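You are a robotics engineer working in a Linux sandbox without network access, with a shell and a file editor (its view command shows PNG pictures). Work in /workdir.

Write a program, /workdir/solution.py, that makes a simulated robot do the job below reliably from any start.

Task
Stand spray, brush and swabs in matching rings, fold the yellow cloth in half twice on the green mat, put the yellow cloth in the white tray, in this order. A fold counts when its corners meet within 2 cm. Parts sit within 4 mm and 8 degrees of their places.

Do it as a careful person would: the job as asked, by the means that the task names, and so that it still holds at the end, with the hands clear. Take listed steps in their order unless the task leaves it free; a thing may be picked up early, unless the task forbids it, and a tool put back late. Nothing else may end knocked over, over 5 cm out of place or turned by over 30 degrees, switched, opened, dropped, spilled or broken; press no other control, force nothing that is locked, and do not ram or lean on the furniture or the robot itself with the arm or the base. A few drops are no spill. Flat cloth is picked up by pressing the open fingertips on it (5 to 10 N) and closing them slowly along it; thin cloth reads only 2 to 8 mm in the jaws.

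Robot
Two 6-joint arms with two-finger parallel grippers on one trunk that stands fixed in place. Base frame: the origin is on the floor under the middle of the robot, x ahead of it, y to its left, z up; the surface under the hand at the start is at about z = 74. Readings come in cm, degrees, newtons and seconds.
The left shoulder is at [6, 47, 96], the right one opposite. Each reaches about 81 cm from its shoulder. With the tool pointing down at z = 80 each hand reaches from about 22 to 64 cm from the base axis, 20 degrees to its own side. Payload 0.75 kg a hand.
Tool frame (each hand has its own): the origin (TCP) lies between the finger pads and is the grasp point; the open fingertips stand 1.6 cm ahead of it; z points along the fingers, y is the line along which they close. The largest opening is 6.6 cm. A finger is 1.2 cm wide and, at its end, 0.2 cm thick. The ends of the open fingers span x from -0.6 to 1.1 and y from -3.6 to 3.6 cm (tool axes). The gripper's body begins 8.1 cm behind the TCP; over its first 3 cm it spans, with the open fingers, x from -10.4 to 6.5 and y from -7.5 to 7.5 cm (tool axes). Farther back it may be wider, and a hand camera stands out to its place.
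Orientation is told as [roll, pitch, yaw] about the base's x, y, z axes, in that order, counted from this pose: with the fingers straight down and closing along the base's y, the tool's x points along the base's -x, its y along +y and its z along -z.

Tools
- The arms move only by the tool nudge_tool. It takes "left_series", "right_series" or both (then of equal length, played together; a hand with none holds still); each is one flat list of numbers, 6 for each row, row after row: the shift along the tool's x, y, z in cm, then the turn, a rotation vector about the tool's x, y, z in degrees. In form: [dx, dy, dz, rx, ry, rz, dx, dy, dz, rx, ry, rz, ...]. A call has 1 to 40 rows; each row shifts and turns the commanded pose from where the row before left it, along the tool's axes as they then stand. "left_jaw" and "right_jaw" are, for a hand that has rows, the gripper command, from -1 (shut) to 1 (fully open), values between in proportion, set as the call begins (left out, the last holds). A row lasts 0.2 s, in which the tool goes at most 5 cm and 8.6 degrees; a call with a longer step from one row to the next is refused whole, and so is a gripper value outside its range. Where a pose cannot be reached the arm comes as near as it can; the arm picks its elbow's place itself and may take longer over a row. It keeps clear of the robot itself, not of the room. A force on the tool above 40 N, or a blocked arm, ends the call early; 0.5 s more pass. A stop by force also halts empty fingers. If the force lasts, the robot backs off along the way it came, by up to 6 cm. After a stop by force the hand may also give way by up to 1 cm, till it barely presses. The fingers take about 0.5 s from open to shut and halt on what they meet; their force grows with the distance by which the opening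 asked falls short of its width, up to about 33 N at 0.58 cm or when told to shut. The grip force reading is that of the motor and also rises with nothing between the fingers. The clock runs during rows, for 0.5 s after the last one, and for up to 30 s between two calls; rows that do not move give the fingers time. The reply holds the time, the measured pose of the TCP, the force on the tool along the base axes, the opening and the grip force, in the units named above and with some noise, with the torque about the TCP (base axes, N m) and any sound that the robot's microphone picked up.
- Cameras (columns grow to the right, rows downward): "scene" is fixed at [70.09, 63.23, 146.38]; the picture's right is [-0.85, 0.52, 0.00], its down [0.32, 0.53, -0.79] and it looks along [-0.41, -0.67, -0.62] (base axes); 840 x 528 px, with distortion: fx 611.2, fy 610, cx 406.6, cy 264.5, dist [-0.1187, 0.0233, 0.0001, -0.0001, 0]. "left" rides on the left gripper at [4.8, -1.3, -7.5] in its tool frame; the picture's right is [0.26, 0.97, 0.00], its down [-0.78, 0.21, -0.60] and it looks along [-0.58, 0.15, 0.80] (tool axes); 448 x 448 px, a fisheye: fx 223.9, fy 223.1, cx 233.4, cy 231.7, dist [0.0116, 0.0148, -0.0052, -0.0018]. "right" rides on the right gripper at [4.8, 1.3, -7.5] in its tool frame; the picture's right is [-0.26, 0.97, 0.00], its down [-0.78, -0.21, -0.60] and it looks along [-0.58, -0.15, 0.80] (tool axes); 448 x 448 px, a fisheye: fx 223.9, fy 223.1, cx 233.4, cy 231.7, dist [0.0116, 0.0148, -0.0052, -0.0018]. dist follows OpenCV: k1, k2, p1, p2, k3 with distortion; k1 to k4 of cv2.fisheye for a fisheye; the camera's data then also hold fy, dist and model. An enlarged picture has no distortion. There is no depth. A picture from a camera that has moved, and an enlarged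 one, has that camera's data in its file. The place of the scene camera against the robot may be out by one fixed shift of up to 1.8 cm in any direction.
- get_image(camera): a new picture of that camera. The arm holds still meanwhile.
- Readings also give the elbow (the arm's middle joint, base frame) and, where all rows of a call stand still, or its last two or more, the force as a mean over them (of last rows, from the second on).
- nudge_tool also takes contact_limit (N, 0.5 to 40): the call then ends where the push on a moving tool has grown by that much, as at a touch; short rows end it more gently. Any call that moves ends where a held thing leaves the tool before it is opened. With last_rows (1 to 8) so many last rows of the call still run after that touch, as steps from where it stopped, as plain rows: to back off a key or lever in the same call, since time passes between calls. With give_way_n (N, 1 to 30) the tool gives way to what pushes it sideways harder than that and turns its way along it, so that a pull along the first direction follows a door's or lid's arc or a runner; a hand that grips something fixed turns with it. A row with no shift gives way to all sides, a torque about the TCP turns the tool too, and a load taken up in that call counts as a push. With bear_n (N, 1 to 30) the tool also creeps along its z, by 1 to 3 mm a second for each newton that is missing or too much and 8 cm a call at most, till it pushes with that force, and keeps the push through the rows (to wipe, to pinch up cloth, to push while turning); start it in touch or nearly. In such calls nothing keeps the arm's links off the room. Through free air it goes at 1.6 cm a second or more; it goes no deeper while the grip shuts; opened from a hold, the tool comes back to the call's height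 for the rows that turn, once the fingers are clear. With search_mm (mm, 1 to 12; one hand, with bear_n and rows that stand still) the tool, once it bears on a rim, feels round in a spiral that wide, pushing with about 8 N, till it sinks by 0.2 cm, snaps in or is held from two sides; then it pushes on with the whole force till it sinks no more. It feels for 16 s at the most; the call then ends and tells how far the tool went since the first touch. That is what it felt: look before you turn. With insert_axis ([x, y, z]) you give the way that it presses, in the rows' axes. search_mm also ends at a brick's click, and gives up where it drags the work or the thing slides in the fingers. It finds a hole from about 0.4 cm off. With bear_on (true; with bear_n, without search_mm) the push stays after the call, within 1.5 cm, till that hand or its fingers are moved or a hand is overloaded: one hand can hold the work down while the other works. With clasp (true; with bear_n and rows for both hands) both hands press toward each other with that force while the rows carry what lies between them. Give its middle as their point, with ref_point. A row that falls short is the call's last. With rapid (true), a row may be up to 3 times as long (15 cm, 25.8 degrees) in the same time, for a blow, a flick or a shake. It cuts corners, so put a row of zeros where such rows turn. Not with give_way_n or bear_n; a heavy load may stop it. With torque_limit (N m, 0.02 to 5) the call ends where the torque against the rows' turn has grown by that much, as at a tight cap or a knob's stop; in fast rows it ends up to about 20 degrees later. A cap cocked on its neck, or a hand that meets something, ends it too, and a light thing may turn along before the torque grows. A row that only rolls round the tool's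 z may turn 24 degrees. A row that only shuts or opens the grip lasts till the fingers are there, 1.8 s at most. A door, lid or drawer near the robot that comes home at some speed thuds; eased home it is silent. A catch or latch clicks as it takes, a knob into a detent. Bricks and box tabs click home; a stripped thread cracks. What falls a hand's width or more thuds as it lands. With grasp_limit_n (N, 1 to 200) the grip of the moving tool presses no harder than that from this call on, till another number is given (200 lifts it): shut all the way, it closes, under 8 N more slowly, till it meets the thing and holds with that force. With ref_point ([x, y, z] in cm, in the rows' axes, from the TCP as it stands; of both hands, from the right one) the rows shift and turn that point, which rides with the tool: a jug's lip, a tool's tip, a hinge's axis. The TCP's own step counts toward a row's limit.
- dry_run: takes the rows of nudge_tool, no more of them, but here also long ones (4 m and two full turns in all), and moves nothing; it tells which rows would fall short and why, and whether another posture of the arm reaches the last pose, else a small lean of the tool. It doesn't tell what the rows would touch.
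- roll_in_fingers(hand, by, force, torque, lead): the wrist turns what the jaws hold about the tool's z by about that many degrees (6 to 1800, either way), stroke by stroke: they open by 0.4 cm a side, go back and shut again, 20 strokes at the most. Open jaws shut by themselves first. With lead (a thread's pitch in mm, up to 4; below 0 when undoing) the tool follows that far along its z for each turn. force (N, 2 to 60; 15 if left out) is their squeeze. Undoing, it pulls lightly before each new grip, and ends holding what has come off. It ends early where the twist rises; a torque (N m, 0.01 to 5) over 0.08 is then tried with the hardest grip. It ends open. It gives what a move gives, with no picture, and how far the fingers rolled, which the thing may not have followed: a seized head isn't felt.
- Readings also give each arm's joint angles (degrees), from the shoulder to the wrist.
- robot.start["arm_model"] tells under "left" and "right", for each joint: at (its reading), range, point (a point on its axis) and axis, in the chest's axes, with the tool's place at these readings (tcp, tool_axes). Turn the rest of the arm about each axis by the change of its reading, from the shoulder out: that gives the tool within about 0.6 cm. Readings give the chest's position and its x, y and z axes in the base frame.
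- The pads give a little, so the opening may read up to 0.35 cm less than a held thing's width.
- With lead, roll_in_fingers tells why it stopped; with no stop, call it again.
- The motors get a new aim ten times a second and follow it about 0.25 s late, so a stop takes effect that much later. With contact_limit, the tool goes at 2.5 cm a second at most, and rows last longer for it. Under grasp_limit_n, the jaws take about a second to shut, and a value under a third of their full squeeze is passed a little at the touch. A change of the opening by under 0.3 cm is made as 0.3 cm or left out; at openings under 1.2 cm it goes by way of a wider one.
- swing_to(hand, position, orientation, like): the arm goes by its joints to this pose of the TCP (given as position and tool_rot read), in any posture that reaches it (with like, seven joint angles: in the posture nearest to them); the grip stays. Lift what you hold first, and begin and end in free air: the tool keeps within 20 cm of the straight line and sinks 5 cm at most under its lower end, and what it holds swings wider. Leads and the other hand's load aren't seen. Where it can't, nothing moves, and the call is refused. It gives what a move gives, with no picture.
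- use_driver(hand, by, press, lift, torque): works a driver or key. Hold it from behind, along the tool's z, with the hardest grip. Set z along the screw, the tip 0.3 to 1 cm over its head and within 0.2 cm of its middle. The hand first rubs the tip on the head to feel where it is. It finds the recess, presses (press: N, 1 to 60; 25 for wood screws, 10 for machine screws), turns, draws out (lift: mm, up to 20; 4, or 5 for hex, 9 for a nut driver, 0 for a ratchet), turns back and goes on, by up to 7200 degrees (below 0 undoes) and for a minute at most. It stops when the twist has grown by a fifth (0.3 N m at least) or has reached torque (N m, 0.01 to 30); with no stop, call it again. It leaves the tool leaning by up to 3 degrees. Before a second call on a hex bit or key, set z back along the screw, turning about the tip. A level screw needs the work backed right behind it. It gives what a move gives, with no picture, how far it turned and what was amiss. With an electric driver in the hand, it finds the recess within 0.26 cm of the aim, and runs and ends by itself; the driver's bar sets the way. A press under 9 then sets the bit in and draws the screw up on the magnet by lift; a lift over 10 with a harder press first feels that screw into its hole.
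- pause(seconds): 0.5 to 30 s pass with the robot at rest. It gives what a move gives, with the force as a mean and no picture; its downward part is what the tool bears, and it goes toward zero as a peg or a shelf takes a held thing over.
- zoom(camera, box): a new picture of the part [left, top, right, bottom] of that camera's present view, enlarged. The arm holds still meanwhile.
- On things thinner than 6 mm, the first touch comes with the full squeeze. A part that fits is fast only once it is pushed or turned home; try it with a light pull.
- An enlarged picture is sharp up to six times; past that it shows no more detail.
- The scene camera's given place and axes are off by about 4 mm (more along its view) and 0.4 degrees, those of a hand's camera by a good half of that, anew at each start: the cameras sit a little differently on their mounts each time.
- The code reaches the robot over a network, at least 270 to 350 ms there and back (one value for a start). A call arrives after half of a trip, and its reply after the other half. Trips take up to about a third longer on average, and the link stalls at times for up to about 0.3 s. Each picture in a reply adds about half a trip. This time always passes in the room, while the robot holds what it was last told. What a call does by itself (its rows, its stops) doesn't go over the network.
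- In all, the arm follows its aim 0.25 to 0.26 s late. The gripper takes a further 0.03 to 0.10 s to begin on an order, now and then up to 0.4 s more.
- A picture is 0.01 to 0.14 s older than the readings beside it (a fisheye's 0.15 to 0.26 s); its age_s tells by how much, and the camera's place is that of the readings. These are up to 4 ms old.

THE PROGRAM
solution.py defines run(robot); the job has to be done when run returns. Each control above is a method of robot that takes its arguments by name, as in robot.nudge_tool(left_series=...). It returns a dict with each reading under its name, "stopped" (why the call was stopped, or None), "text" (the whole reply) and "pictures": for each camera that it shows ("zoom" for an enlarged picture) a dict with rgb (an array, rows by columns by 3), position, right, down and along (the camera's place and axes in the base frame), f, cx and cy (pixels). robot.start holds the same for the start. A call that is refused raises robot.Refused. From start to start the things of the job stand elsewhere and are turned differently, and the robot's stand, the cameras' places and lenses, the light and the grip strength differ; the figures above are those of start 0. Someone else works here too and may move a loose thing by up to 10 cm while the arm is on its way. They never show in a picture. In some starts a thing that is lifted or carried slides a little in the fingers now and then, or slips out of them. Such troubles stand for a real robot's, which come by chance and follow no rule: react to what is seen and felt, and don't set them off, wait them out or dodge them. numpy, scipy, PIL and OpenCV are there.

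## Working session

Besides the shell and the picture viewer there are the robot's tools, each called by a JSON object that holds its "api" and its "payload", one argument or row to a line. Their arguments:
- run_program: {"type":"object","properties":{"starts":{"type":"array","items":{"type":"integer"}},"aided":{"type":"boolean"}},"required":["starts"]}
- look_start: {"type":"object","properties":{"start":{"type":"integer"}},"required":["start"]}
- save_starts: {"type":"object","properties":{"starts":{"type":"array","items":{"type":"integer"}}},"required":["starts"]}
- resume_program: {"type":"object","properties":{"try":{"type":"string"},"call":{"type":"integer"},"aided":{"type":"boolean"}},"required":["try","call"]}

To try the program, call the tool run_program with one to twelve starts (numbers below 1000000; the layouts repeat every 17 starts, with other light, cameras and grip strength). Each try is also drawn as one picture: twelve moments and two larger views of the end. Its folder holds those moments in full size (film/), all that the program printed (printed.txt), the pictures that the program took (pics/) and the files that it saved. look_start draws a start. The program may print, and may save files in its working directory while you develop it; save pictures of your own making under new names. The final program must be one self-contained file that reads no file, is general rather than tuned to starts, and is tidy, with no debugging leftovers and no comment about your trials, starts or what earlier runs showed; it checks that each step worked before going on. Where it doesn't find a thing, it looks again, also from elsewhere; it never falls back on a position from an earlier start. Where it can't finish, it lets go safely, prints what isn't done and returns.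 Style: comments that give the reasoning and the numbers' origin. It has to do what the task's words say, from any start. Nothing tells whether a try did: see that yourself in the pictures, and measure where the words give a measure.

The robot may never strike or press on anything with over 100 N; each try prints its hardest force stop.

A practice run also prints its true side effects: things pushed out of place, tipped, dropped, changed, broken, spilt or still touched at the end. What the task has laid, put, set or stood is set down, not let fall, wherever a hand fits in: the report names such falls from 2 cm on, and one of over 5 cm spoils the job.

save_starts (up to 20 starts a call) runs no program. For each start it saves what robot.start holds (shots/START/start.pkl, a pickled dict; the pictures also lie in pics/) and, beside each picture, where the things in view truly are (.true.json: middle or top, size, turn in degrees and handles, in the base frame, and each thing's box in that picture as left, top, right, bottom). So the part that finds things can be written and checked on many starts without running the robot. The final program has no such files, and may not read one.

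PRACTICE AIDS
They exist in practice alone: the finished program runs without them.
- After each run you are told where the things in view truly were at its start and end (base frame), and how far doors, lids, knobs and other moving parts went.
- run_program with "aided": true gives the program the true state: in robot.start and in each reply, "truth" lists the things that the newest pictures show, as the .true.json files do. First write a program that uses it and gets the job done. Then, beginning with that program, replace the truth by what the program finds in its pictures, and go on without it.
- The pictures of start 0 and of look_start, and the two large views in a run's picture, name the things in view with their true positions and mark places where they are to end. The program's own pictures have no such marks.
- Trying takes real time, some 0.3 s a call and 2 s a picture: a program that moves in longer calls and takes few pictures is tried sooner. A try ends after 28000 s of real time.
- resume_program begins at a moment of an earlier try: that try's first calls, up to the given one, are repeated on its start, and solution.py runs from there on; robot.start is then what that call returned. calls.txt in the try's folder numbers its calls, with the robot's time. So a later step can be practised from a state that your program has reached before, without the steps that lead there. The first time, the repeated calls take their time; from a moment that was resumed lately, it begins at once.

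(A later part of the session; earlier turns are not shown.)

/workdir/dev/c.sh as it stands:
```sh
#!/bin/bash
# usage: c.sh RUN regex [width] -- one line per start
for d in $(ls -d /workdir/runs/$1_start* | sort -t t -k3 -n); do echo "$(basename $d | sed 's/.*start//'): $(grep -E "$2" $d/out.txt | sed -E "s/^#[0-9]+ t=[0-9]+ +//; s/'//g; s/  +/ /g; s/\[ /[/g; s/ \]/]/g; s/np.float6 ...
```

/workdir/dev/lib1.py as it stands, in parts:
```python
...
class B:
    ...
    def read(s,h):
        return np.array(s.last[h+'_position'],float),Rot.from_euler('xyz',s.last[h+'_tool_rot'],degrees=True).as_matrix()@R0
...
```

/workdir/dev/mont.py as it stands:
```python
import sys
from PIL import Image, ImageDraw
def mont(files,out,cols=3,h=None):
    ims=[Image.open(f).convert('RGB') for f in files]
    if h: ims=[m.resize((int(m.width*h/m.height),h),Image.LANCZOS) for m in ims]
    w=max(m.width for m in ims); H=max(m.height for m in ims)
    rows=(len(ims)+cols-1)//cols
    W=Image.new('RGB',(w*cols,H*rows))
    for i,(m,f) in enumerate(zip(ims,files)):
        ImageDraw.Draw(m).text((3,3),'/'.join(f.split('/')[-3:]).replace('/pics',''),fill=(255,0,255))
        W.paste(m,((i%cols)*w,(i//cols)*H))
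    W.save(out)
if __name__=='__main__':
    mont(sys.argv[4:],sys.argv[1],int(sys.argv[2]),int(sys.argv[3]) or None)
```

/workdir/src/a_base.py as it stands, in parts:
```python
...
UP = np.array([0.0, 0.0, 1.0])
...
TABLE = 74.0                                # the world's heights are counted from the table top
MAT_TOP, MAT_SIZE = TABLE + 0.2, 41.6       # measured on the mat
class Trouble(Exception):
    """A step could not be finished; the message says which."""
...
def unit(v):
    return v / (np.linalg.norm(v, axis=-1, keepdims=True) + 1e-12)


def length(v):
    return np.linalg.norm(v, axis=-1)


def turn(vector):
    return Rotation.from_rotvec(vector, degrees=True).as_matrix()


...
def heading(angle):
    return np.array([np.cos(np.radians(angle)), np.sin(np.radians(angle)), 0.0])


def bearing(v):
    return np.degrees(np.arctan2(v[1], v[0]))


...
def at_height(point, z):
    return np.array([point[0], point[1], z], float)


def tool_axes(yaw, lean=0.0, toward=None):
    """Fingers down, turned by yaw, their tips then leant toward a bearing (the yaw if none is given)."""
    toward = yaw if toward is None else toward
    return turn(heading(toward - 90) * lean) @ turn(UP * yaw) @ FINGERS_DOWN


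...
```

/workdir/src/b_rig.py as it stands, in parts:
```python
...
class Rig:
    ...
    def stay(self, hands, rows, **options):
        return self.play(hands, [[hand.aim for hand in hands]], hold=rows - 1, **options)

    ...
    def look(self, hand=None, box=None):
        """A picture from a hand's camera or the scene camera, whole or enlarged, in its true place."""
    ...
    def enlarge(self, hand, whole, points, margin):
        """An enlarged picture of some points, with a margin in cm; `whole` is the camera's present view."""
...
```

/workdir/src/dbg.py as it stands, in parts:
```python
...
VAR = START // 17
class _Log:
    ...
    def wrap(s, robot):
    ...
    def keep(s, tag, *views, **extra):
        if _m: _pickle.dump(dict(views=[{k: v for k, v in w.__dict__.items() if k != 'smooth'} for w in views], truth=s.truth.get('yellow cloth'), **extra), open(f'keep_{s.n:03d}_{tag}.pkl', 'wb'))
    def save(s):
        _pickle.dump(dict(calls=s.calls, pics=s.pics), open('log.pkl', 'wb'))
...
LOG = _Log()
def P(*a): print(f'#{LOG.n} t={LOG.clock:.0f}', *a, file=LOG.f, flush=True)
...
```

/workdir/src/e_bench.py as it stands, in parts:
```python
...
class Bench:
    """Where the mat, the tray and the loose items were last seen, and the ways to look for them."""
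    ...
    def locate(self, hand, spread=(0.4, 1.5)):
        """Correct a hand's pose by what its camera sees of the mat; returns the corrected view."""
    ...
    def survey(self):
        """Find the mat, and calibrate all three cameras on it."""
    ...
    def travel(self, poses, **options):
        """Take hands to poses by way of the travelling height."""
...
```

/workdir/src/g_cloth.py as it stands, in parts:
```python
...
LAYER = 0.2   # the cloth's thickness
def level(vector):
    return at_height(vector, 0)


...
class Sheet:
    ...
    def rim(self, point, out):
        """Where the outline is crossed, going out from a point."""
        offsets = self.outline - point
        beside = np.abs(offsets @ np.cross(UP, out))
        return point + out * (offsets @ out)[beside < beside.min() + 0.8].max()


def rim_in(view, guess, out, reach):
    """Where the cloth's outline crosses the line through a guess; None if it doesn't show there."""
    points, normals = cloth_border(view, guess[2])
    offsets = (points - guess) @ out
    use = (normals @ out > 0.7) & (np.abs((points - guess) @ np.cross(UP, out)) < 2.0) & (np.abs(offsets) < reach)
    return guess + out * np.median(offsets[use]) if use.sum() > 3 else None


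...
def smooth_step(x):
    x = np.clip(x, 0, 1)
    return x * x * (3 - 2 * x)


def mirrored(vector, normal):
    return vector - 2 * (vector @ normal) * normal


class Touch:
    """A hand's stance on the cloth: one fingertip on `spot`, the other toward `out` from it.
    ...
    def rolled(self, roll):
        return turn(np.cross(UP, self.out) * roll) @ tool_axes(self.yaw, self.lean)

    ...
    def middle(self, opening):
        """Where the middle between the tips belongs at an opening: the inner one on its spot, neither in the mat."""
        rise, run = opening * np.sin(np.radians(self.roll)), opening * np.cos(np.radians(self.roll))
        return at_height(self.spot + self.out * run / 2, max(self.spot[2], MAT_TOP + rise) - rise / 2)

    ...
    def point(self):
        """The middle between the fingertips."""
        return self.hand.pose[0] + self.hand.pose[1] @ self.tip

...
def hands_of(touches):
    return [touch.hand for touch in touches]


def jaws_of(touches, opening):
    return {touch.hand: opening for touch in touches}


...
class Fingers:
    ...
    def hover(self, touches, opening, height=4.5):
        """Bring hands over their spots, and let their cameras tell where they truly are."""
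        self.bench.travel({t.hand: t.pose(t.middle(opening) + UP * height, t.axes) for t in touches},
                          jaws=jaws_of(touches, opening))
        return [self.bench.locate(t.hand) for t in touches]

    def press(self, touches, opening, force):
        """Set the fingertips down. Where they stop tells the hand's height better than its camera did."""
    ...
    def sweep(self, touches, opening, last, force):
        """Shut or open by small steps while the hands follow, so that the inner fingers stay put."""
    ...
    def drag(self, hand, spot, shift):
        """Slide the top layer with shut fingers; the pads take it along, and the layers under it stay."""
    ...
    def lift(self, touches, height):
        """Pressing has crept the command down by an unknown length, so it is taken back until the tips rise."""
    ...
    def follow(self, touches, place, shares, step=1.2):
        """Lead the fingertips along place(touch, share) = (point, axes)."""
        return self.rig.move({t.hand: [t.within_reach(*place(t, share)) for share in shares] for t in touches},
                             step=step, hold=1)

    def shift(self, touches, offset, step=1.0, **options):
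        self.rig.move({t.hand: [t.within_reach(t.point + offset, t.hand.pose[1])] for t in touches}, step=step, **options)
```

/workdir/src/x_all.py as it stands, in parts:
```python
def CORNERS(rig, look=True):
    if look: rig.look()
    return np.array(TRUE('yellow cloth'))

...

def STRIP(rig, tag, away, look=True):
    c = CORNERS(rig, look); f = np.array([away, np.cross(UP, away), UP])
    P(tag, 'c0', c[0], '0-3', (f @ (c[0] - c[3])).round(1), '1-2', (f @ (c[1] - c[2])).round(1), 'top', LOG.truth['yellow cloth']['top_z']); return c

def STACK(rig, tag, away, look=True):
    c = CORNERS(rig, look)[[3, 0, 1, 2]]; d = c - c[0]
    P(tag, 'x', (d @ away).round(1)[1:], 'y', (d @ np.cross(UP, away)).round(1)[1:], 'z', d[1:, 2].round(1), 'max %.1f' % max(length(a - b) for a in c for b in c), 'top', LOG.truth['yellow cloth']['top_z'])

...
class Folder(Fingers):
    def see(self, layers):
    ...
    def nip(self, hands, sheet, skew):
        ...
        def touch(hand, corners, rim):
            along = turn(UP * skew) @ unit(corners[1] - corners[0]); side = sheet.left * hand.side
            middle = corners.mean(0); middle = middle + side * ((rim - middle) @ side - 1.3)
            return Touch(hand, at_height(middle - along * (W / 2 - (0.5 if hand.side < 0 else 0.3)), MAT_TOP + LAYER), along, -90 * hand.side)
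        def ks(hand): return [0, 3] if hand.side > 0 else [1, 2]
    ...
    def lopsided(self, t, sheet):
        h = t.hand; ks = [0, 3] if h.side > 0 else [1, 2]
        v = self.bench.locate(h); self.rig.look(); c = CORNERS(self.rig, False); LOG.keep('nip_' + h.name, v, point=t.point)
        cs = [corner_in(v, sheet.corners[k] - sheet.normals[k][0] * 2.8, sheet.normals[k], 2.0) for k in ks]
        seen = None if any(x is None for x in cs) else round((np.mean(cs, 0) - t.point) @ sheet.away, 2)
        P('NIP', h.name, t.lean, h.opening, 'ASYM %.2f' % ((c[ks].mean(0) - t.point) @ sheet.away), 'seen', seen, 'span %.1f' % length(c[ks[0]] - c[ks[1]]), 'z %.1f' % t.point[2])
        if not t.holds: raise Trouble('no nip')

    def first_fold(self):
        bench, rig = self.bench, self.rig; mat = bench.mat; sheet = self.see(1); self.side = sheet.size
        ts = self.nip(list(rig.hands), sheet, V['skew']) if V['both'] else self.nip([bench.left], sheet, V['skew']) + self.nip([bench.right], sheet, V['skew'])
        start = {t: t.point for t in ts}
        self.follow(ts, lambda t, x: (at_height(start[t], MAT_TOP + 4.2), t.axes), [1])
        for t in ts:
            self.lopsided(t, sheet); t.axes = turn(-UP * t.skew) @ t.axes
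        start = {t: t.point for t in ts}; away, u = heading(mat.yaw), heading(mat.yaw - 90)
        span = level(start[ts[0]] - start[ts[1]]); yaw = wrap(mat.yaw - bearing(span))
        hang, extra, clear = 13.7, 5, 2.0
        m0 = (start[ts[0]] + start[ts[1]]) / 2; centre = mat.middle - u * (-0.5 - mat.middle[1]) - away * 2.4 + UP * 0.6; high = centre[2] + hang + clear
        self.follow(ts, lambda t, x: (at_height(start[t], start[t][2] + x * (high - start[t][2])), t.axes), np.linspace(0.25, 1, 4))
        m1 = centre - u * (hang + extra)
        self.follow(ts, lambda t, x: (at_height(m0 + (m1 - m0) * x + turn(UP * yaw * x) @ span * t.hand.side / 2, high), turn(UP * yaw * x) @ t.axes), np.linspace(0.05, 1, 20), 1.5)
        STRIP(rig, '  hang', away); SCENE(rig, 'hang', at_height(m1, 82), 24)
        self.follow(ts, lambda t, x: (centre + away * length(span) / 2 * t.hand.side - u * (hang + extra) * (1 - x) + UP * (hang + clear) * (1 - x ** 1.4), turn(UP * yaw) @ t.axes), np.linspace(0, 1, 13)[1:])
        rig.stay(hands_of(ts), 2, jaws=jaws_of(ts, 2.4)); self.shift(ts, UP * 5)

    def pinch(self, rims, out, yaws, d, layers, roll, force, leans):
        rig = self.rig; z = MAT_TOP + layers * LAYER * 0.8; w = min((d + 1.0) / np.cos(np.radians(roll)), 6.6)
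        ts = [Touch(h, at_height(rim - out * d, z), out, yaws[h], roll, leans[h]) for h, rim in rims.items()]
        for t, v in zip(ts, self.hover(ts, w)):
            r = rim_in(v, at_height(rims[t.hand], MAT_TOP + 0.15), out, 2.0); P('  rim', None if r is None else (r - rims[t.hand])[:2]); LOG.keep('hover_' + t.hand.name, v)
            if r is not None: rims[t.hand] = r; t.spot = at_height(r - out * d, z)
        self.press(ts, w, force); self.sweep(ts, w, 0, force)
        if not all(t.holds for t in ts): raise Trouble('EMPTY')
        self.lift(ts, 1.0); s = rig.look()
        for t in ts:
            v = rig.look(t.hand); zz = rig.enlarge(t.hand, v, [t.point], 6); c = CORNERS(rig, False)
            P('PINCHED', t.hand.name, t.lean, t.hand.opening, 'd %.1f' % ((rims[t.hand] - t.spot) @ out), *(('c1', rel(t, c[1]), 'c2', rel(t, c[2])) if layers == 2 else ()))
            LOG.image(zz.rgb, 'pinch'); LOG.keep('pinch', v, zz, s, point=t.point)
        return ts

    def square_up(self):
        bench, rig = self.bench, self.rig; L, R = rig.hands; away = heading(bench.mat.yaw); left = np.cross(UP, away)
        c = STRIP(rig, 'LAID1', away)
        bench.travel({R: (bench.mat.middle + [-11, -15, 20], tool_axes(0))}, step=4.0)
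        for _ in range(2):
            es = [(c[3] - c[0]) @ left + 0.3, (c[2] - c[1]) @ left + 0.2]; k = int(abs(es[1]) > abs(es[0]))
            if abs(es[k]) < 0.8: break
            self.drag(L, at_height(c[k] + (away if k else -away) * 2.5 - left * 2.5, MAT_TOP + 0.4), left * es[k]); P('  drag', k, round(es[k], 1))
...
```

```bash
cd /workdir; python3 dev/mont.py /tmp/m.png 5 270 runs/020_start38/dbg_*{pinch,up2,FOLD2_right}.png runs/020_start70/dbg_*up2.png runs/021_start24/dbg_*{nipped,up2,turned2,FOLD2_right}.png runs/021_start191/dbg_*{nipped,up2,turned2,FOLD2_right}.png; sed -n '/^def run/,$p' src/old/x_hang_021.py | cut -c1-250 | sed -n 12,24p;  dev/c.sh 021 'FOLD1|NIP' 120
```

```text
        ends = [centre - away * 3.0 + left * half * h.side + UP * 0.6 for h in hands]
        lay(F, ts, ends, yaw, away, 16.1 - 2.4, 5, 1.4, '1', 2.0)
        sheet = F.see(2); cs = sheet.corners; CLOTH(rig, 'FOLD1', [R], {R: sheet.middle}, 12)
        def rim(a, b, out):
            m = (a + b) / 2; o = sheet.outline; near = o[np.abs((o - m) @ sheet.left) < 1.0]
            return m + out * ((near - m) @ out).max()
        N, S = rim(cs[0], cs[1], -sheet.away), rim(cs[2], cs[3], sheet.away)
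        bench.travel({L: (mat.middle + [-2, 24, 18], tool_axes(0))}, step=4.0)
        tN = nip(F, R, N + sheet.away * V['lip'], sheet.left, 4.8, 7, 'slow', lean=22, edge=(-sheet.away, V['lip']))
        tS = nip(F, L, S - sheet.away * V['spine'], sheet.left, 4.8, 7, 'slow', layers=2, edge=(sheet.away, V['spine']))
        ts = [tS, tN]; apart = level(tS.point - tN.point); half = length(apart) / 2; u = away * V['u']
        end = at_height(mat.middle, MAT_TOP + 0.9); end[1] = 0; end[0] = 46 if V['u'] > 0 else 31
        lay(F, ts, [end + left * half, end - left * half], wrap(mat.yaw + 90 - bearing(apart)), u, 16.1 - 2.4, 5, 1.4, '2', 2.0)
0: NIP L 0 2.01 .72 [.14 -.05 0] [.22 -.04 0]|NIP R 0 1.67 .29 [-.08 -.05 0] [-.19 .1 0]|FOLD1 c [36.8, 5.1, 74.4] top 75.5 c0 [29.6 21.6 74.5] 3-0 [.7 .4 -.2] 2-1 [-2.4 .6 -.1] 0-1 [-.4 32.4 .1] max 32.8|NIP R 0 1.99 .72 [.2 .14 0] [.37 .46 0]|NIP L 0 2.15 .87 [.54 -.03 0] [.56 -.06 0]|
24: NIP L 0 .27 .24 [-.08 .05 0] [.07 -.15 0]|NIP R 0 .83 .82 [-.4 .03 0] [-.37 .41 0]|FOLD1 c [37.2, 5.3, 74.4] top 75.6 c0 [30 22.4 74.5] 3-0 [.4 -.8 -.2] 2-1 [.4 -.7 -.1] 0-1 [.9 32.4 .1] max 33.1|NIP R 0 .44 .44 [.37 .19 0] [.78 .44 0]|NIP L 0 1.72 .61 [.42 .29 0] [.24 -.16 0]|
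38: NIP L 0 1.21 .37 [0 -.01 0] [.01 -.11 0]|NIP R 0 1.15 .28 [-.07 .01 0] [-.05 .26 0]|FOLD1 c [37.3, 4.4, 74.4] top 75.5 c0 [29.7 21.4 74.5] 3-0 [.4 -1 -.2] 2-1 [.4 -.8 -.1] 0-1 [.2 32.4 .1] max 33.2|NIP R 0 .59 .59 [.15 .28 0] [.17 1.02 0]|NIP L 0 .59 .31 [.37 .2 0] [.33 .15 0]|
64: NIP L 0 2.77 .68 [.1 -.08 0] [.23 -.1 0]|NIP R 0 .25 .25 [-.07 .21 0] [-.07 .56 0]|FOLD1 c [37.3, 4.9, 74.4] top 75.5 c0 [29.8 21.9 74.5] 3-0 [.5 -.8 -.2] 2-1 [.3 -.8 -.1] 0-1 [.5 32.3 .1] max 33.1|NIP R 0 .86 .42 [.31 .37 0] [.52 .62 0]|NIP L 0 2.13 .4 [.14 -.29 0] [-.04 -.55 0]|
70: NIP L 0 .27 .22 [-.1 .09 0] [.3 .06 0]|NIP R 0 .95 .46 [.06 .45 0] [.28 .51 0]|FOLD1 c [37.2, 1.2, 74.4] top 75.5 c0 [29.6 18 74.5] 3-0 [.4 -.5 -.2] 2-1 [.2 -.5 -.1] 0-1 [.1 32.3 .1] max 32.8|NIP R 0 3.08 .19 [.39 .3 0] [.41 .58 0]|NIP L 0 1.49 .78 [.48 .13 0] [.46 .11 0]|
100: NIP L 0 2.96 .85 [.01 -.18 0] [.03 -.25 0]|NIP R 0 1.29 .26 [-.03 .17 0] [-.19 .28 0]|FOLD1 c [37.4, 1.8, 74.4] top 75.6 c0 [29.8 18.7 74.5] 3-0 [.5 -1.4 -.2] 2-1 [.1 -.2 -.1] 0-1 [.8 32.2 .1] max 32.4|NIP R 0 1.18 .81 [.28 .08 0] [.56 .36 0]|NIP L 0 1.63 .18 [.85 .12 0] [.94 .07 0]|
105: NIP L 0 1.49 .66 [.05 .05 0] [.3 .06 0]|NIP R 0 3.83 .59 [.01 .07 0] [-.07 .13 0]|FOLD1 c [37.5, 5.1, 74.4] top 75.6 c0 [30 22 74.5] 3-0 [.6 -.7 -.2] 2-1 [.4 -.6 -.1] 0-1 [.4 32.4 .1] max 33.0|NIP R 0 1.32 .33 [.51 .32 0] [.86 .36 0]|NIP L 0 .73 .69 [-.18 -.08 0] [-.07 -.24 0]|
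128: NIP L 0 1.2 .38 [.01 .07 0] [.06 -.04 0]|NIP R 0 2.93 .24 [-.11 -.07 0] [-.35 .13 0]|FOLD1 c [37.4, 5.5, 74.5] top 76.6 c0 [30.1 22.2 74.3] 3-0 [2.9 0 0] 2-1 [-1.9 .5 -.1] 0-1 [-.2 32.4 -.1] max 32.5|NIP R 0 1.06 .72 [.18 .06 0] [.5 .22 0]|NIP L 0 1.44 .62 [.78 .2 0] [.99 .27 0]|
141: NIP L 0 .24 .17 [.01 -.13 0] [.22 -.1 0]|NIP R 0 3.74 .28 [-.01 -.01 0] [-.09 -.05 0]|FOLD1 c [36.8, 1.8, 74.4] top 75.6 c0 [29.4 18.8 74.5] 3-0 [.2 -.9 -.2] 2-1 [.2 -.9 -.1] 0-1 [.4 32.3 .1] max 33.2|NIP R 0 1.12 .21 [.39 .28 0] [.48 1.03 0]|NIP L 0 1.01 .8 [.92 .11 0] [.84 -.06 0]|
153: NIP L 0 .44 .44 [-.02 -.03 0] [.33 -.28 0]|NIP R 0 2.79 .84 [.07 .32 0] [-.13 .69 0]|FOLD1 c [37.9, 4.3, 74.5] top 77.2 c0 [29.6 21.5 74.4] 3-0 [.3 -2.1 -.1] 2-1 [4.3 -1.7 0] 0-1 [.3 32.3 .1] max 34.2|NIP R 0 .46 .21 [.44 .23 0] [.78 .48 0]|NIP L 0 2.71 .59 [.75 .22 0] [.53 .02 0]|
177: NIP L 0 1.42 .26 [-.03 .01 0] [.14 -.18 0]|NIP R 0 3.01 .27 [.07 -.01 0] [-.13 -.03 0]|FOLD1 c [36.9, 5.3, 74.4] top 75.6 c0 [29.6 22.4 74.5] 3-0 [.3 -.9 -.2] 2-1 [.3 -.9 -.1] 0-1 [.6 32.3 .1] max 33.2|NIP R 0 3.81 .22 [.19 .15 0] [.15 .2 0]|NIP L 0 1.87 .62 [.03 -.14 0] [.16 .07 0]|
191: NIP L 0 1.5 .26 [.06 .1 0] [.28 .07 0]|NIP R 0 .26 .22 [.05 -.12 0] [.35 .11 0]|FOLD1 c [36.9, 5.0, 74.4] top 75.6 c0 [29.1 21.8 74.5] 3-0 [.3 -.9 -.2] 2-1 [0 -.8 -.2] 0-1 [-.5 32.4 0] max 33.2|NIP R 0 1.28 .26 [.43 .16 0] [.68 .07 0]|NIP L 0 2.18 .83 [.7 -.22 0] [.6 -.06 0]|
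```

View /tmp/m.png

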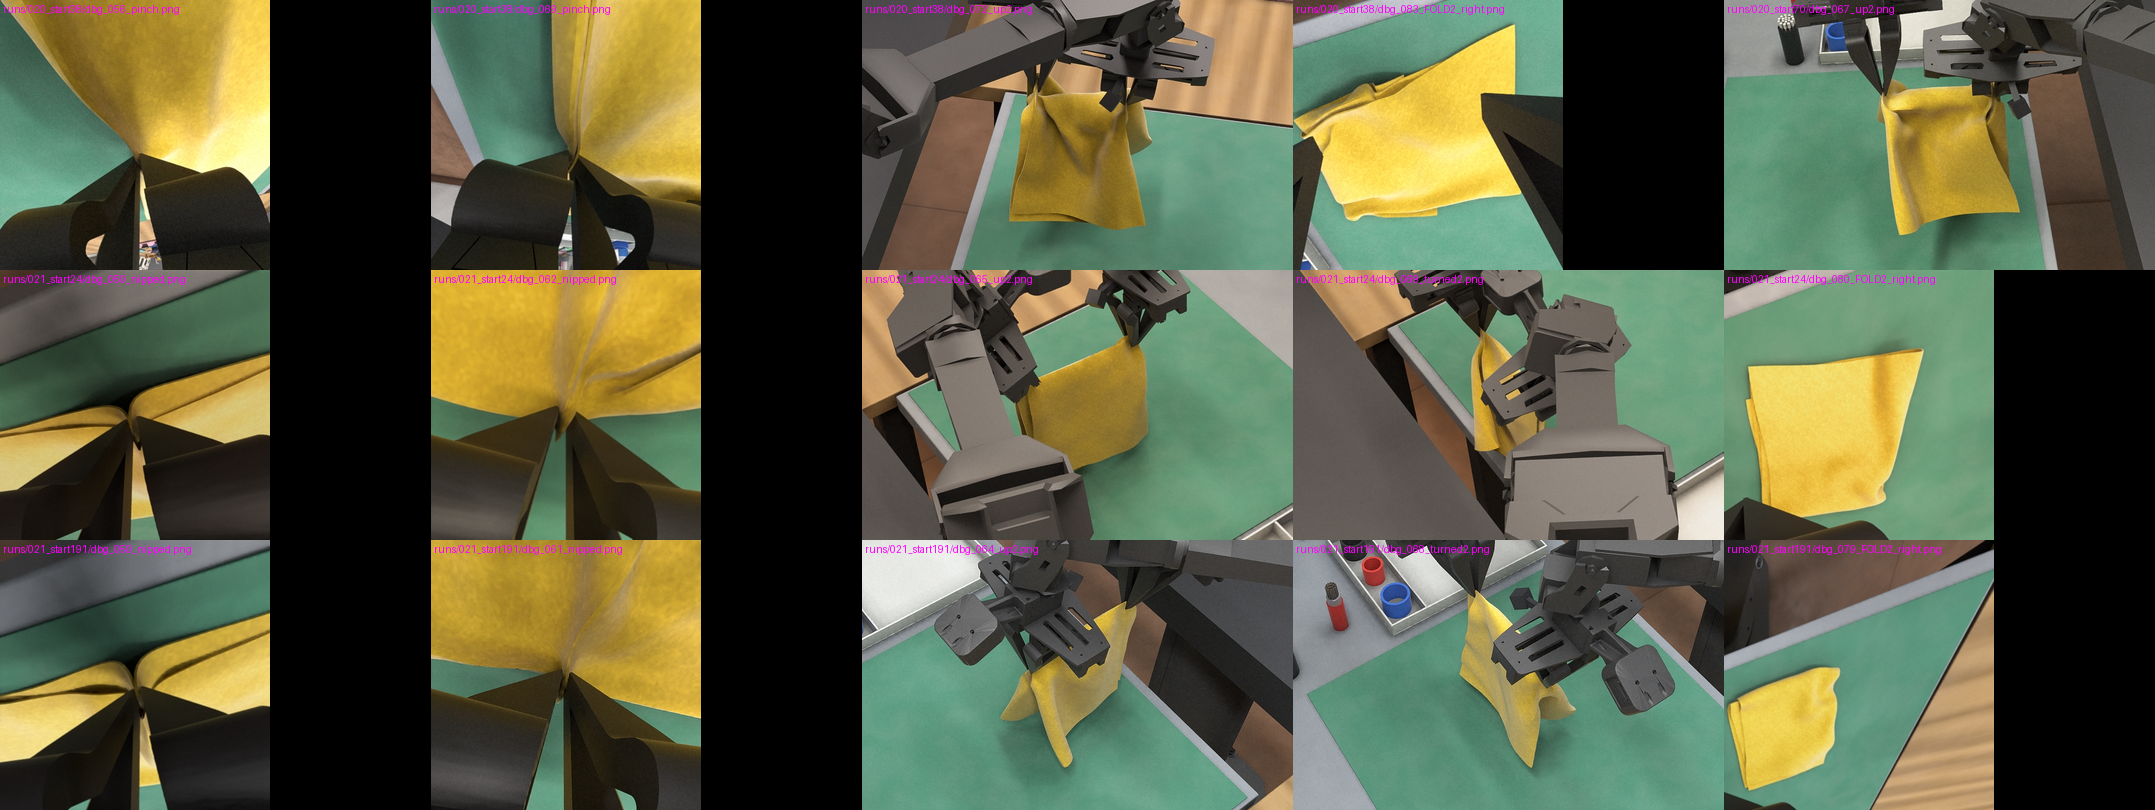

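```bash
cd /workdir/src; cp x_all.py old/x_all_036.py; python3 - <<'E'
s=open('x_all.py').read()
head=s[:s.index('    def first_fold')]
head=head.replace("(0.5 if hand.side < 0 else 0.3)","(0.3 if hand.side < 0 else 0.2)")
head=head.replace('''def STRIP(rig, tag, away, look=True):
    c = CORNERS(rig, look); f = np.array([away, np.cross(UP, away), UP])
    P(tag, 'c0', c[0], '0-3', (f @ (c[0] - c[3])).round(1), '1-2', (f @ (c[1] - c[2])).round(1), 'top', LOG.truth['yellow cloth']['top_z']); return c''','''def STRIP(rig, tag, away, look=True):
    c = CORNERS(rig, look); f = np.array([away, np.cross(UP, away)])
    P(tag, 'L', (f @ (c[3] - c[0])).round(1), 'R', (f @ (c[2] - c[1])).round(1), 'c0', c[0], 'top', LOG.truth['yellow cloth']['top_z']); return c''')
head=head.replace("[[3, 0, 1, 2]]","[[0, 3, 2, 1]]")
body='''    def first_fold(self):
        bench, rig = self.bench, self.rig; mat = bench.mat; sheet = self.see(1); self.side = sheet.size
        ts = self.nip(list(rig.hands), sheet, 0)
        start = {t: t.point for t in ts}
        self.follow(ts, lambda t, x: (at_height(start[t], MAT_TOP + 4.2), t.axes), [1])
        for t in ts: self.lopsided(t, sheet)
        start = {t: t.point for t in ts}; away, left = heading(mat.yaw), heading(mat.yaw + 90)
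        span = level(start[ts[0]] - start[ts[1]]); yaw = wrap(mat.yaw + 90 - bearing(span))
        hang, extra, clear = 13.7, 5, 2.0
        m0 = (start[ts[0]] + start[ts[1]]) / 2; centre = mat.middle - away * 16.5 - left * np.clip(mat.middle[1] - 1, 0, 3) + UP * 0.6; high = centre[2] + hang + clear
        self.follow(ts, lambda t, x: (at_height(start[t], start[t][2] + x * (high - start[t][2])), t.axes), np.linspace(0.25, 1, 4))
        m1 = centre + away * (hang + extra)
        self.follow(ts, lambda t, x: (at_height(m0 + (m1 - m0) * x + turn(UP * yaw * x) @ span * t.hand.side / 2, high), turn(UP * yaw * x) @ t.axes), np.linspace(0.2, 1, 5), 1.5)
        self.follow(ts, lambda t, x: (centre + left * length(span) / 2 * t.hand.side + away * (hang + extra) * (1 - x) + UP * (hang + clear) * (1 - x ** 1.4), turn(UP * yaw) @ t.axes), np.linspace(0, 1, 13)[1:])
        rig.stay(hands_of(ts), 2, jaws=jaws_of(ts, 2.4)); self.shift(ts, UP * 5)

    def pinch(self, hand, rim, out, yaw, d, layers, roll, force, look=True):
        rig = self.rig; z = MAT_TOP + layers * LAYER * 0.8; w = min((d + 1.2) / np.cos(np.radians(roll)), 6.6)
        t = Touch(hand, at_height(rim - out * d, z), out, yaw, roll)
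        v, = self.hover([t], w); LOG.keep('hover_' + hand.name, v)
        r = rim_in(v, at_height(rim, MAT_TOP + 0.3), out, 2.0) if look else None; P('  rim', None if r is None else (r - rim)[:2])
        if r is not None: rim = r; t.spot = at_height(r - out * d, z)
        self.press([t], w, force); self.sweep([t], w, 0, force)
        if not t.holds: raise Trouble('EMPTY')
        self.lift([t], 1.0)
        P('PINCHED', t.lean, hand.opening, 'd %.1f' % ((rim - t.spot) @ out))
        return t

    def square_up(self):
        bench, rig = self.bench, self.rig; away = heading(bench.mat.yaw); left = np.cross(UP, away)
        c = STRIP(rig, 'LAID1', away)
        for _ in range(2):
            es = [(c[0] - c[3]) @ away, (c[1] - c[2]) @ away]; k = int(abs(es[1]) > abs(es[0])); hand = rig.hands[k]
            if abs(es[k]) < 1.0: break
            self.drag(hand, at_height(c[3 - k] - left * hand.side * 3 - away * (2.5 if es[k] > 0 else 11.5), MAT_TOP + 0.4), away * es[k]); P('  DRAG', k, round(es[k], 1))
            c = STRIP(rig, 'DRAG1', away)

    def second_fold(self):
        bench, rig = self.bench, self.rig; L, R = rig.hands
        sheet = self.see(2); c = STRIP(rig, 'FOLD1', sheet.away, False)
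        a, b = sheet.left, sheet.away
        mid = sheet.middle; M = sheet.rim(mid, -b)
        ends = [sheet.rim(M + b * 4, a * s) for s in (1, -1)]; Ln = (ends[0] - ends[1]) @ a
        O = M + a * ((ends[1] - M) @ a); M = O + a * Ln / 2; P('  O', O, round(Ln, 1))
        bench.travel({L: (at_height(M + a * 24 + b * 12, TABLE + 20), tool_axes(0))}, step=4.0)
        kind = V['kind']
        if kind == 'end': t = self.pinch(R, O + b * 2.4, -a, 0, 3.2, 2, 10, 7)
        if kind == 'spine': t = self.pinch(R, O + a * 2.2, -b, -90, 2.0, 2, 20, 5)
        if kind == 'diag': t = self.pinch(R, O + unit(a + b) * 0.5, -unit(a + b), -45, 3.6, 2, 10, 7, False)
        g = level(t.spot); M = level(M); z0 = t.point[2]; h, phi0 = V['h'], V['phi']
        def normal(phi): return a * np.cos(np.radians(phi)) + b * np.sin(np.radians(phi))
        def image(phi): n = normal(phi); return g + n * (2 * (M - g) @ n - V['loss'] * phi / phi0)
        line = np.cross(UP, t.out); n0 = normal(phi0); yaw1 = wrap(bearing(mirrored(line, n0)) - bearing(line))
        def over(t, x):
            f = (1 - np.cos(np.pi * x)) / 2
            return g + (image(phi0) - g) * f + UP * (z0 + (MAT_TOP + h - z0) * f + V['H'] * np.sin(np.pi * x)), turn(UP * yaw1 * f) @ t.rolled(t.roll * (1 - f))
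        def swing(t, x):
            return image(phi0 * (1 - x)) + UP * (MAT_TOP + h - (h - 1.3) * smooth_step(x * 4 - 3)), turn(UP * (yaw1 + 2 * wrap(bearing(normal(phi0 * (1 - x))) - bearing(n0)))) @ t.rolled(0)
        def shot(tag):
            v = rig.look(); LOG.image(rig.enlarge(None, v, [M + b * 9 + UP * MAT_TOP], 20).rgb, tag)
        self.follow([t], over, np.linspace(0.05, 0.5, 10)); shot('s1')
        self.follow([t], over, np.linspace(0.55, 1, 10)); shot('s2')
        self.follow([t], swing, np.linspace(0.05, 0.5, 10)); shot('s3')
        self.follow([t], swing, np.linspace(0.55, 1, 10)); shot('s4'); STACK(rig, 'HELD', b, False); P('  moved', level(CORNERS(rig, False)[0] - c[0]), R.opening)
        rig.stay([R], 3, jaws={R: 2.6}); self.shift([t], UP * 6)
        STACK(rig, 'FOLD2', b)
        bench.travel({R: (at_height(M + a * 8 + b * 2, TABLE + 17), tool_axes(20))}, jaws={R: 6.6}, step=4.0)
        v = bench.locate(R); z = rig.enlarge(R, v, [M + a * 8 + b * 8 + UP * MAT_TOP], 12); LOG.image(z.rgb, 's5'); LOG.keep('fold2', v, z)

V = dict(force=8, kind=('end', 'spine', 'diag')[VAR % 3], h=(2.5, 5)[VAR // 3 % 2], phi=(45, 35)[VAR // 6 % 2], H=6, loss=1.0)
def run(robot):
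    robot = LOG.wrap(robot)
    try:
        P('V', *[V[k] for k in ('kind', 'h', 'phi')]); bench = Bench(robot); bench.survey(); F = Folder(bench)
        F.first_fold(); F.square_up(); F.second_fold()
    except Exception as e:
        import traceback; P('TROUBLE', traceback.format_exc()[-700:])
    finally:
        LOG.save()
'''
open('x_swing.py','w').write(head+body)
E
./mk.sh b_rig.py c_mat.py d_solids.py e_bench.py f_items.py g_cloth.py x_swing.py; python3 -c "print([17*v+l for v,l in zip(range(12),[0,1,2,3,4,6,7,8,5,9,10,11])])"
```

```text
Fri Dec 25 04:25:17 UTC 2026
[0, 18, 36, 54, 72, 91, 109, 127, 141, 162, 180, 198]
```

{"api": "run_program", "payload": {
  "starts": [0,18,36,54,72,91],
  "aided": true
}}

```text
start 0: the program ran to its end; ended at 103 s after 61 calls; force stops 0; side effects: none; picture: runs/037_start0/film.png
truly, at the start (base frame, cm): screen spray middle [61.4, -45.0, 79.6], turned 40.0 degrees; dust brush middle [69.0, -16.5, 78.2], turned 88.0 degrees; swab tube middle [67.9, -31.0, 78.0], turned -88.0 degrees; yellow cloth middle [46.0, 7.0, 74.3], its own corners [[27.6, 22.0, 74.3], [31.1, -10.2, 74.3], [63.3, -7.4, 74.3], [59.8, 24.8, 74.3]], 100% lying open; green mat top [47.3, 8.0, 74.2], turned 90.0 degrees; white tray top [39.1, -25.0, 74.4], turned 90.0 degrees; battery cell middle [34.8, -43.0, 75.5], turned -90.0 degrees; battery cell middle [38.8, -43.0, 75.5], turned 90.0 degrees; white tray middle [41.8, -25.0, 75.7], turned -90.0 degrees; battery cell middle [42.8, -43.0, 75.5], turned 90.0 degrees; battery cell middle [46.8, -43.0, 75.5], turned -90.0 degrees; cell rest middle [44.8, -43.0, 74.5], turned -90.0 degrees; battery cell middle [50.8, -43.0, 75.5], turned -90.0 degrees; battery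 cell middle [54.8, -43.0, 75.5], turned 90.0 degrees; lower battery shell middle [44.8, -64.0, 74.6], turned -90.0 degrees
truly, at the end (base frame, cm): screen spray middle [61.4, -45.0, 79.6], turned 40.0 degrees; dust brush middle [69.0, -16.5, 78.2], turned 88.0 degrees; swab tube middle [67.9, -31.0, 78.0], turned -88.0 degrees; yellow cloth middle [37.9, 14.4, 74.7], its own corners [[45.1, 22.4, 74.3], [46.1, 21.4, 74.6], [45.5, 23.0, 74.6], [44.6, 21.7, 74.5]], 27% lying open; green mat top [47.3, 8.0, 74.2], turned 90.0 degrees; white tray top [39.1, -25.0, 74.4], turned 90.0 degrees; port board middle [48.8, 58.8, 75.6], turned -90.0 degrees; module rest middle [53.3, 63.0, 74.7], turned -90.0 degrees; phone battery middle [48.7, 65.4, 75.7], turned -90.0 degrees; white tray middle [41.8, -25.0, 75.7], turned -90.0 degrees

start 18: the program ran to its end; ended at 103 s after 60 calls; force stops 0; side effects: none; picture: runs/037_start18/film.png
truly, at the start (base frame, cm): screen spray middle [67.2, -24.4, 79.6], turned -13.0 degrees; dust brush middle [61.3, -25.4, 78.2], turned -84.0 degrees; swab tube middle [62.6, -31.8, 78.0], turned 173.0 degrees; yellow cloth middle [46.0, 10.0, 74.3], its own corners [[29.6, 26.9, 74.3], [29.3, -5.4, 74.3], [61.6, -6.2, 74.3], [61.8, 26.1, 74.3]], 100% lying open; green mat top [47.3, 8.0, 74.2], turned 90.0 degrees; white tray top [39.1, -25.0, 74.4], turned 90.0 degrees; battery cell middle [42.8, -43.0, 75.5], turned 90.0 degrees; battery cell middle [46.8, -43.0, 75.5], turned -90.0 degrees; battery cell middle [38.8, -43.0, 75.5], turned 90.0 degrees; battery cell middle [50.8, -43.0, 75.5], turned -90.0 degrees; cell rest middle [44.8, -43.0, 74.5], turned -90.0 degrees; battery cell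 middle [34.8, -43.0, 75.5], turned -90.0 degrees; battery cell middle [54.8, -43.0, 75.5], turned 90.0 degrees; white tray middle [41.8, -25.0, 75.7], turned -90.0 degrees; lower battery shell middle [44.8, -64.0, 74.6], turned -90.0 degrees; upper battery shell middle [56.3, -64.0, 74.7], turned -90.0 degrees
truly, at the end (base frame, cm): screen spray middle [67.2, -24.4, 79.6], turned -13.0 degrees; dust brush middle [61.3, -25.4, 78.2], turned -84.0 degrees; swab tube middle [62.6, -31.8, 78.0], turned 173.0 degrees; yellow cloth middle [40.4, 7.6, 74.8], its own corners [[45.2, 22.0, 74.3], [48.4, -6.8, 74.7], [51.7, -4.0, 74.3], [45.3, 21.3, 74.5]], 40% lying open; green mat top [47.3, 8.0, 74.2], turned 90.0 degrees; white tray top [39.6, -24.9, 74.4], turned 90.0 degrees; port board middle [48.8, 58.8, 75.6], turned -90.0 degrees; module rest middle [53.3, 63.0, 74.7], turned -90.0 degrees; phone battery middle [48.7, 65.4, 75.7], turned -90.0 degrees; white tray middle [42.3, -24.9, 75.7], turned -90.0 degrees

start 36: the program ran to its end; ended at 109 s after 62 calls; force stops 0; side effects: none; picture: runs/037_start36/film.png
truly, at the start (base frame, cm): screen spray middle [71.4, -23.9, 79.6], turned 0.0 degrees; dust brush middle [58.7, -35.9, 78.2], turned -178.0 degrees; swab tube middle [58.8, -26.3, 78.0], turned -145.0 degrees; yellow cloth middle [50.5, -1.5, 74.3], its own corners [[31.9, 13.1, 74.3], [35.9, -18.9, 74.3], [68.0, -15.5, 74.3], [64.0, 16.5, 74.3]], 100% lying open; green mat top [47.3, -2.0, 74.2], turned 90.0 degrees; white tray top [39.1, -35.0, 74.4], turned 90.0 degrees; white tray middle [41.8, -35.0, 75.7], turned -90.0 degrees; battery cell middle [34.8, -53.0, 75.5], turned -90.0 degrees; battery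 cell middle [38.8, -53.0, 75.5], turned 90.0 degrees; battery cell middle [42.8, -53.0, 75.5], turned 90.0 degrees; battery cell middle [46.8, -53.0, 75.5], turned -90.0 degrees; cell rest middle [44.8, -53.0, 74.5], turned -90.0 degrees; battery cell middle [50.8, -53.0, 75.5], turned -90.0 degrees; battery cell middle [54.8, -53.0, 75.5], turned 90.0 degrees
truly, at the end (base frame, cm): screen spray middle [71.4, -23.9, 79.6], turned 0.0 degrees; dust brush middle [58.7, -35.9, 78.2], turned -178.0 degrees; swab tube middle [58.8, -26.3, 78.0], turned -145.0 degrees; yellow cloth middle [38.6, 5.7, 74.7], its own corners [[45.8, 14.8, 74.3], [47.0, 11.1, 74.6], [46.6, 13.2, 74.7], [45.8, 13.7, 74.5]], 27% lying open; green mat top [47.3, -2.0, 74.2], turned 90.0 degrees; white tray top [39.1, -35.0, 74.4], turned 90.0 degrees; port board middle [48.8, 48.8, 75.6], turned -90.0 degrees; loudspeaker middle [54.7, 48.8, 75.7], turned -90.0 degrees; module rest middle [53.3, 53.0, 74.7], turned -90.0 degrees; phone battery middle [48.7, 55.4, 75.7], turned -90.0 degrees; link strip middle [59.3, 53.4, 75.6], turned -90.0 degrees

start 54: the program ran to its end; ended at 110 s after 63 calls; force stops 0; side effects: none; picture: runs/037_start54/film.png
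truly, at the start (base frame, cm): screen spray middle [63.0, -22.0, 79.6], turned 85.0 degrees; dust brush middle [58.3, -20.8, 78.2], turned 3.0 degrees; swab tube middle [67.3, -28.1, 78.0], turned 127.0 degrees; yellow cloth middle [45.0, 7.6, 74.3], its own corners [[26.7, 22.7, 74.3], [30.0, -9.4, 74.3], [62.2, -6.9, 74.3], [58.9, 25.3, 74.3]], 100% lying open; green mat top [47.3, 8.0, 74.2], turned 90.0 degrees; white tray top [39.1, -25.0, 74.4], turned 90.0 degrees; white tray middle [41.8, -25.0, 75.7], turned -90.0 degrees; battery cell middle [34.8, -43.0, 75.5], turned -90.0 degrees; battery cell middle [38.8, -43.0, 75.5], turned 90.0 degrees; battery cell middle [42.8, -43.0, 75.5], turned 90.0 degrees; battery cell middle [46.8, -43.0, 75.5], turned -90.0 degrees; cell rest middle [44.8, -43.0, 74.5], turned -90.0 degrees; battery cell middle [50.8, -43.0, 75.5], turned -90.0 degrees; battery cell middle [54.8, -43.0, 75.5], turned 90.0 degrees
truly, at the end (base frame, cm): screen spray middle [63.0, -22.0, 79.6], turned 85.0 degrees; dust brush middle [58.3, -20.8, 78.2], turned 3.0 degrees; swab tube middle [67.3, -28.1, 78.0], turned 127.0 degrees; yellow cloth middle [38.5, 14.4, 74.9], its own corners [[46.1, 21.8, 74.3], [45.1, 14.5, 75.0], [45.7, 14.1, 75.2], [45.9, 21.0, 74.5]], 24% lying open; green mat top [47.3, 8.0, 74.2], turned 90.0 degrees; white tray top [39.1, -25.0, 74.4], turned 90.0 degrees; port board middle [48.8, 58.8, 75.6], turned -90.0 degrees; loudspeaker middle [54.7, 58.8, 75.7], turned -90.0 degrees; module rest middle [53.3, 63.0, 74.7], turned -90.0 degrees; phone battery middle [48.7, 65.4, 75.7], turned -90.0 degrees; link strip middle [59.3, 63.4, 75.6], turned -90.0 degrees; white tray middle [41.8, -25.0, 75.7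], turned -90.0 degrees

start 72: the program ran to its end; ended at 76 s after 41 calls; force stops 0; side effects: none; picture: runs/037_start72/film.png
truly, at the start (base frame, cm): screen spray middle [63.7, -40.5, 79.6], turned -136.0 degrees; dust brush middle [59.7, -25.6, 78.2], turned -145.0 degrees; swab tube middle [68.8, -22.5, 78.0], turned -136.0 degrees; yellow cloth middle [47.5, 6.2, 74.3], its own corners [[29.7, 21.9, 74.3], [32.0, -10.4, 74.3], [64.2, -8.8, 74.3], [62.0, 23.4, 74.3]], 100% lying open; green mat top [47.3, 3.0, 74.2], turned 90.0 degrees; white tray top [39.1, -30.0, 74.4], turned 90.0 degrees; white tray middle [41.8, -30.0, 75.7], turned -90.0 degrees; battery cell middle [34.8, -48.0, 75.5], turned -90.0 degrees; battery cell middle [38.8, -48.0, 75.5], turned 90.0 degrees; battery cell middle [42.8, -48.0, 75.5], turned 90.0 degrees; battery cell middle [46.8, -48.0, 75.5], turned -90.0 degrees; cell rest middle [44.8, -48.0, 74.5], turned -90.0 degrees; battery cell middle [50.8, -48.0, 75.5], turned -90.0 degrees; battery cell middle [54.8, -48.0, 75.5], turned 90.0 degrees; lower battery shell middle [44.8, -69.0, 74.6], turned -90.0 degrees
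truly, at the end (base frame, cm): screen spray middle [63.7, -40.5, 79.6], turned -136.0 degrees; dust brush middle [59.7, -25.6, 78.2], turned -145.0 degrees; swab tube middle [68.8, -22.5, 78.0], turned -136.0 degrees; yellow cloth middle [38.4, 1.2, 74.4], its own corners [[46.1, 18.1, 74.3], [45.8, -14.4, 74.3], [45.7, -15.1, 74.4], [45.9, 17.2, 74.5]], 53% lying open; green mat top [47.3, 3.0, 74.2], turned 90.0 degrees; white tray top [39.1, -30.0, 74.4], turned 90.0 degrees; white tray middle [41.8, -30.0, 75.7], turned -90.0 degrees; port board middle [48.8, 53.8, 75.6], turned -90.0 degrees; battery cell middle [34.8, -48.0, 75.5], turned -90.0 degrees; battery cell middle [38.8, -48.0, 75.5], turned 90.0 degrees; loudspeaker middle [54.7, 53.8, 75.7], turned -90.0 degrees; battery cell middle [42.8, -48.0, 75.5], turned 90.0 degrees; cell rest middle [44.8, -48.0, 74.5], turned -90.0 degrees; battery cell middle [46.8, -48.0, 75.5], turned -90.0 degrees; battery cell middle [50.8, -48.0, 75.5], turned -90.0 degrees; module rest middle [53.3, 58.0, 74.7], turned -90.0 degrees

start 91: the program ran to its end; ended at 112 s after 64 calls; force stops 0; side effects: none; picture: runs/037_start91/film.png
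truly, at the start (base frame, cm): screen spray middle [61.7, -24.2, 79.6], turned 8.0 degrees; dust brush middle [62.6, -29.8, 78.2], turned 40.0 degrees; swab tube middle [70.8, -25.1, 78.0], turned -26.0 degrees; yellow cloth middle [49.1, 4.6, 74.3], its own corners [[30.7, 19.5, 74.3], [34.2, -12.6, 74.3], [66.4, -9.7, 74.3], [62.9, 22.4, 74.3]], 100% lying open; green mat top [47.3, 8.0, 74.2], turned 90.0 degrees; white tray top [39.1, -25.0, 74.4], turned 90.0 degrees; white tray middle [41.8, -25.0, 75.7], turned -90.0 degrees; battery cell middle [34.8, -43.0, 75.5], turned -90.0 degrees; battery cell middle [38.8, -43.0, 75.5], turned 90.0 degrees; battery cell middle [42.8, -43.0, 75.5], turned 90.0 degrees; battery cell middle [46.8, -43.0, 75.5], turned -90.0 degrees; cell rest middle [44.8, -43.0, 74.5], turned -90.0 degrees; battery cell middle [50.8, -43.0, 75.5], turned -90.0 degrees; battery cell middle [54.8, -43.0, 75.5], turned 90.0 degrees; lower battery shell middle [44.8, -64.0, 74.6], turned -90.0 degrees
truly, at the end (base frame, cm): screen spray middle [61.7, -24.2, 79.6], turned 8.0 degrees; dust brush middle [62.6, -29.8, 78.2], turned 40.0 degrees; swab tube middle [70.8, -25.1, 78.0], turned -26.0 degrees; yellow cloth middle [38.1, 13.4, 74.7], its own corners [[45.2, 22.3, 74.3], [47.1, 18.3, 74.6], [47.4, 20.3, 74.3], [45.4, 21.5, 74.5]], 29% lying open; green mat top [47.3, 8.0, 74.2], turned 90.0 degrees; white tray top [39.1, -25.0, 74.4], turned 90.0 degrees; port board middle [48.8, 58.8, 75.6], turned -90.0 degrees; loudspeaker middle [54.7, 58.8, 75.7], turned -90.0 degrees; module rest middle [53.3, 63.0, 74.7], turned -90.0 degrees; phone battery middle [48.7, 65.4, 75.7], turned -90.0 degrees; link strip middle [59.3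, 63.4, 75.6], turned -90.0 degrees; white tray middle [41.8, -25.0, 75.7], turned -90.0 degrees
```

```bash
cd /workdir; dev/c.sh 037 ' V |LAID1|DRAG|PINCHED|moved \[|HELD|FOLD2|Trouble' 130 "s/ top .*//; s/ c0 .*//"; python3 dev/mont.py /tmp/m.png 5 210 runs/037_start{0,18,36,54,91}/dbg_*_s?.png
```

```text
0: V end 2.5 45|LAID1 L [.1 -1.1] R [-0 -1]|PINCHED 0 .27 d 3.0|HELD x [-.5 -2.3 -1.9] y [-.7 .4 -1.2] z [.2 .3 .6] max 2.4|moved [0 0 0] .27|FOLD2 x [-.5 .4 1] y [-.7 .6 -1] z [.2 .3 .3] max 1.7|
18: V spine 2.5 45|LAID1 L [0 -.6] R [.1 -.6]|PINCHED -40 .17 d 1.9|HELD x [.1 6.7 3.7] y [-.7 -25.8 -28.5] z [.2 0 .3] max 28.7|moved [-.5 0 0] .17|FOLD2 x [.1 6.7 3.4] y [-.7 -26 -28.8] z [.2 0 .4] max 29.0|
36: V diag 2.5 45|LAID1 L [-.3 -.6] R [.1 -.5]|PINCHED 0 .22 d 3.6|HELD x [0 .8 1.2] y [-1.1 -1.6 -3.7] z [.2 .5 .4] max 3.9|moved [0 0 0] .24|FOLD2 x [0 .8 1.3] y [-1.1 -1.6 -3.7] z [.2 .4 .3] max 3.9|
54: V end 5 45|LAID1 L [-.1 -.7] R [.3 -.5]|PINCHED 0 .87 d 3.1|HELD x [-.2 -.9 -1.3] y [-.8 -9.2 -8.6] z [.2 .6 .6] max 9.2|moved [0 .1 0] .27|FOLD2 x [-.2 .1 -.6] y [-.8 -7.7 -7.3] z [.2 .9 .7] max 7.8|
72: V spine 5 45|LAID1 L [-.2 -.9] R [-.1 -.7]| if not t.holds: raise Trouble(EMPTY)|<run_path>.Trouble: EMPTY|
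91: V diag 5 45|LAID1 L [.2 -.8] R [.5 -.7]|PINCHED 0 .28 d 3.5|HELD x [.2 2.2 2] y [-.8 -1.9 -3.9] z [.2 0 .3] max 4.4|moved [0 0 0] .28|FOLD2 x [.2 2.3 2] y [-.8 -1.9 -3.9] z [.2 0 .3] max 4.4|
```

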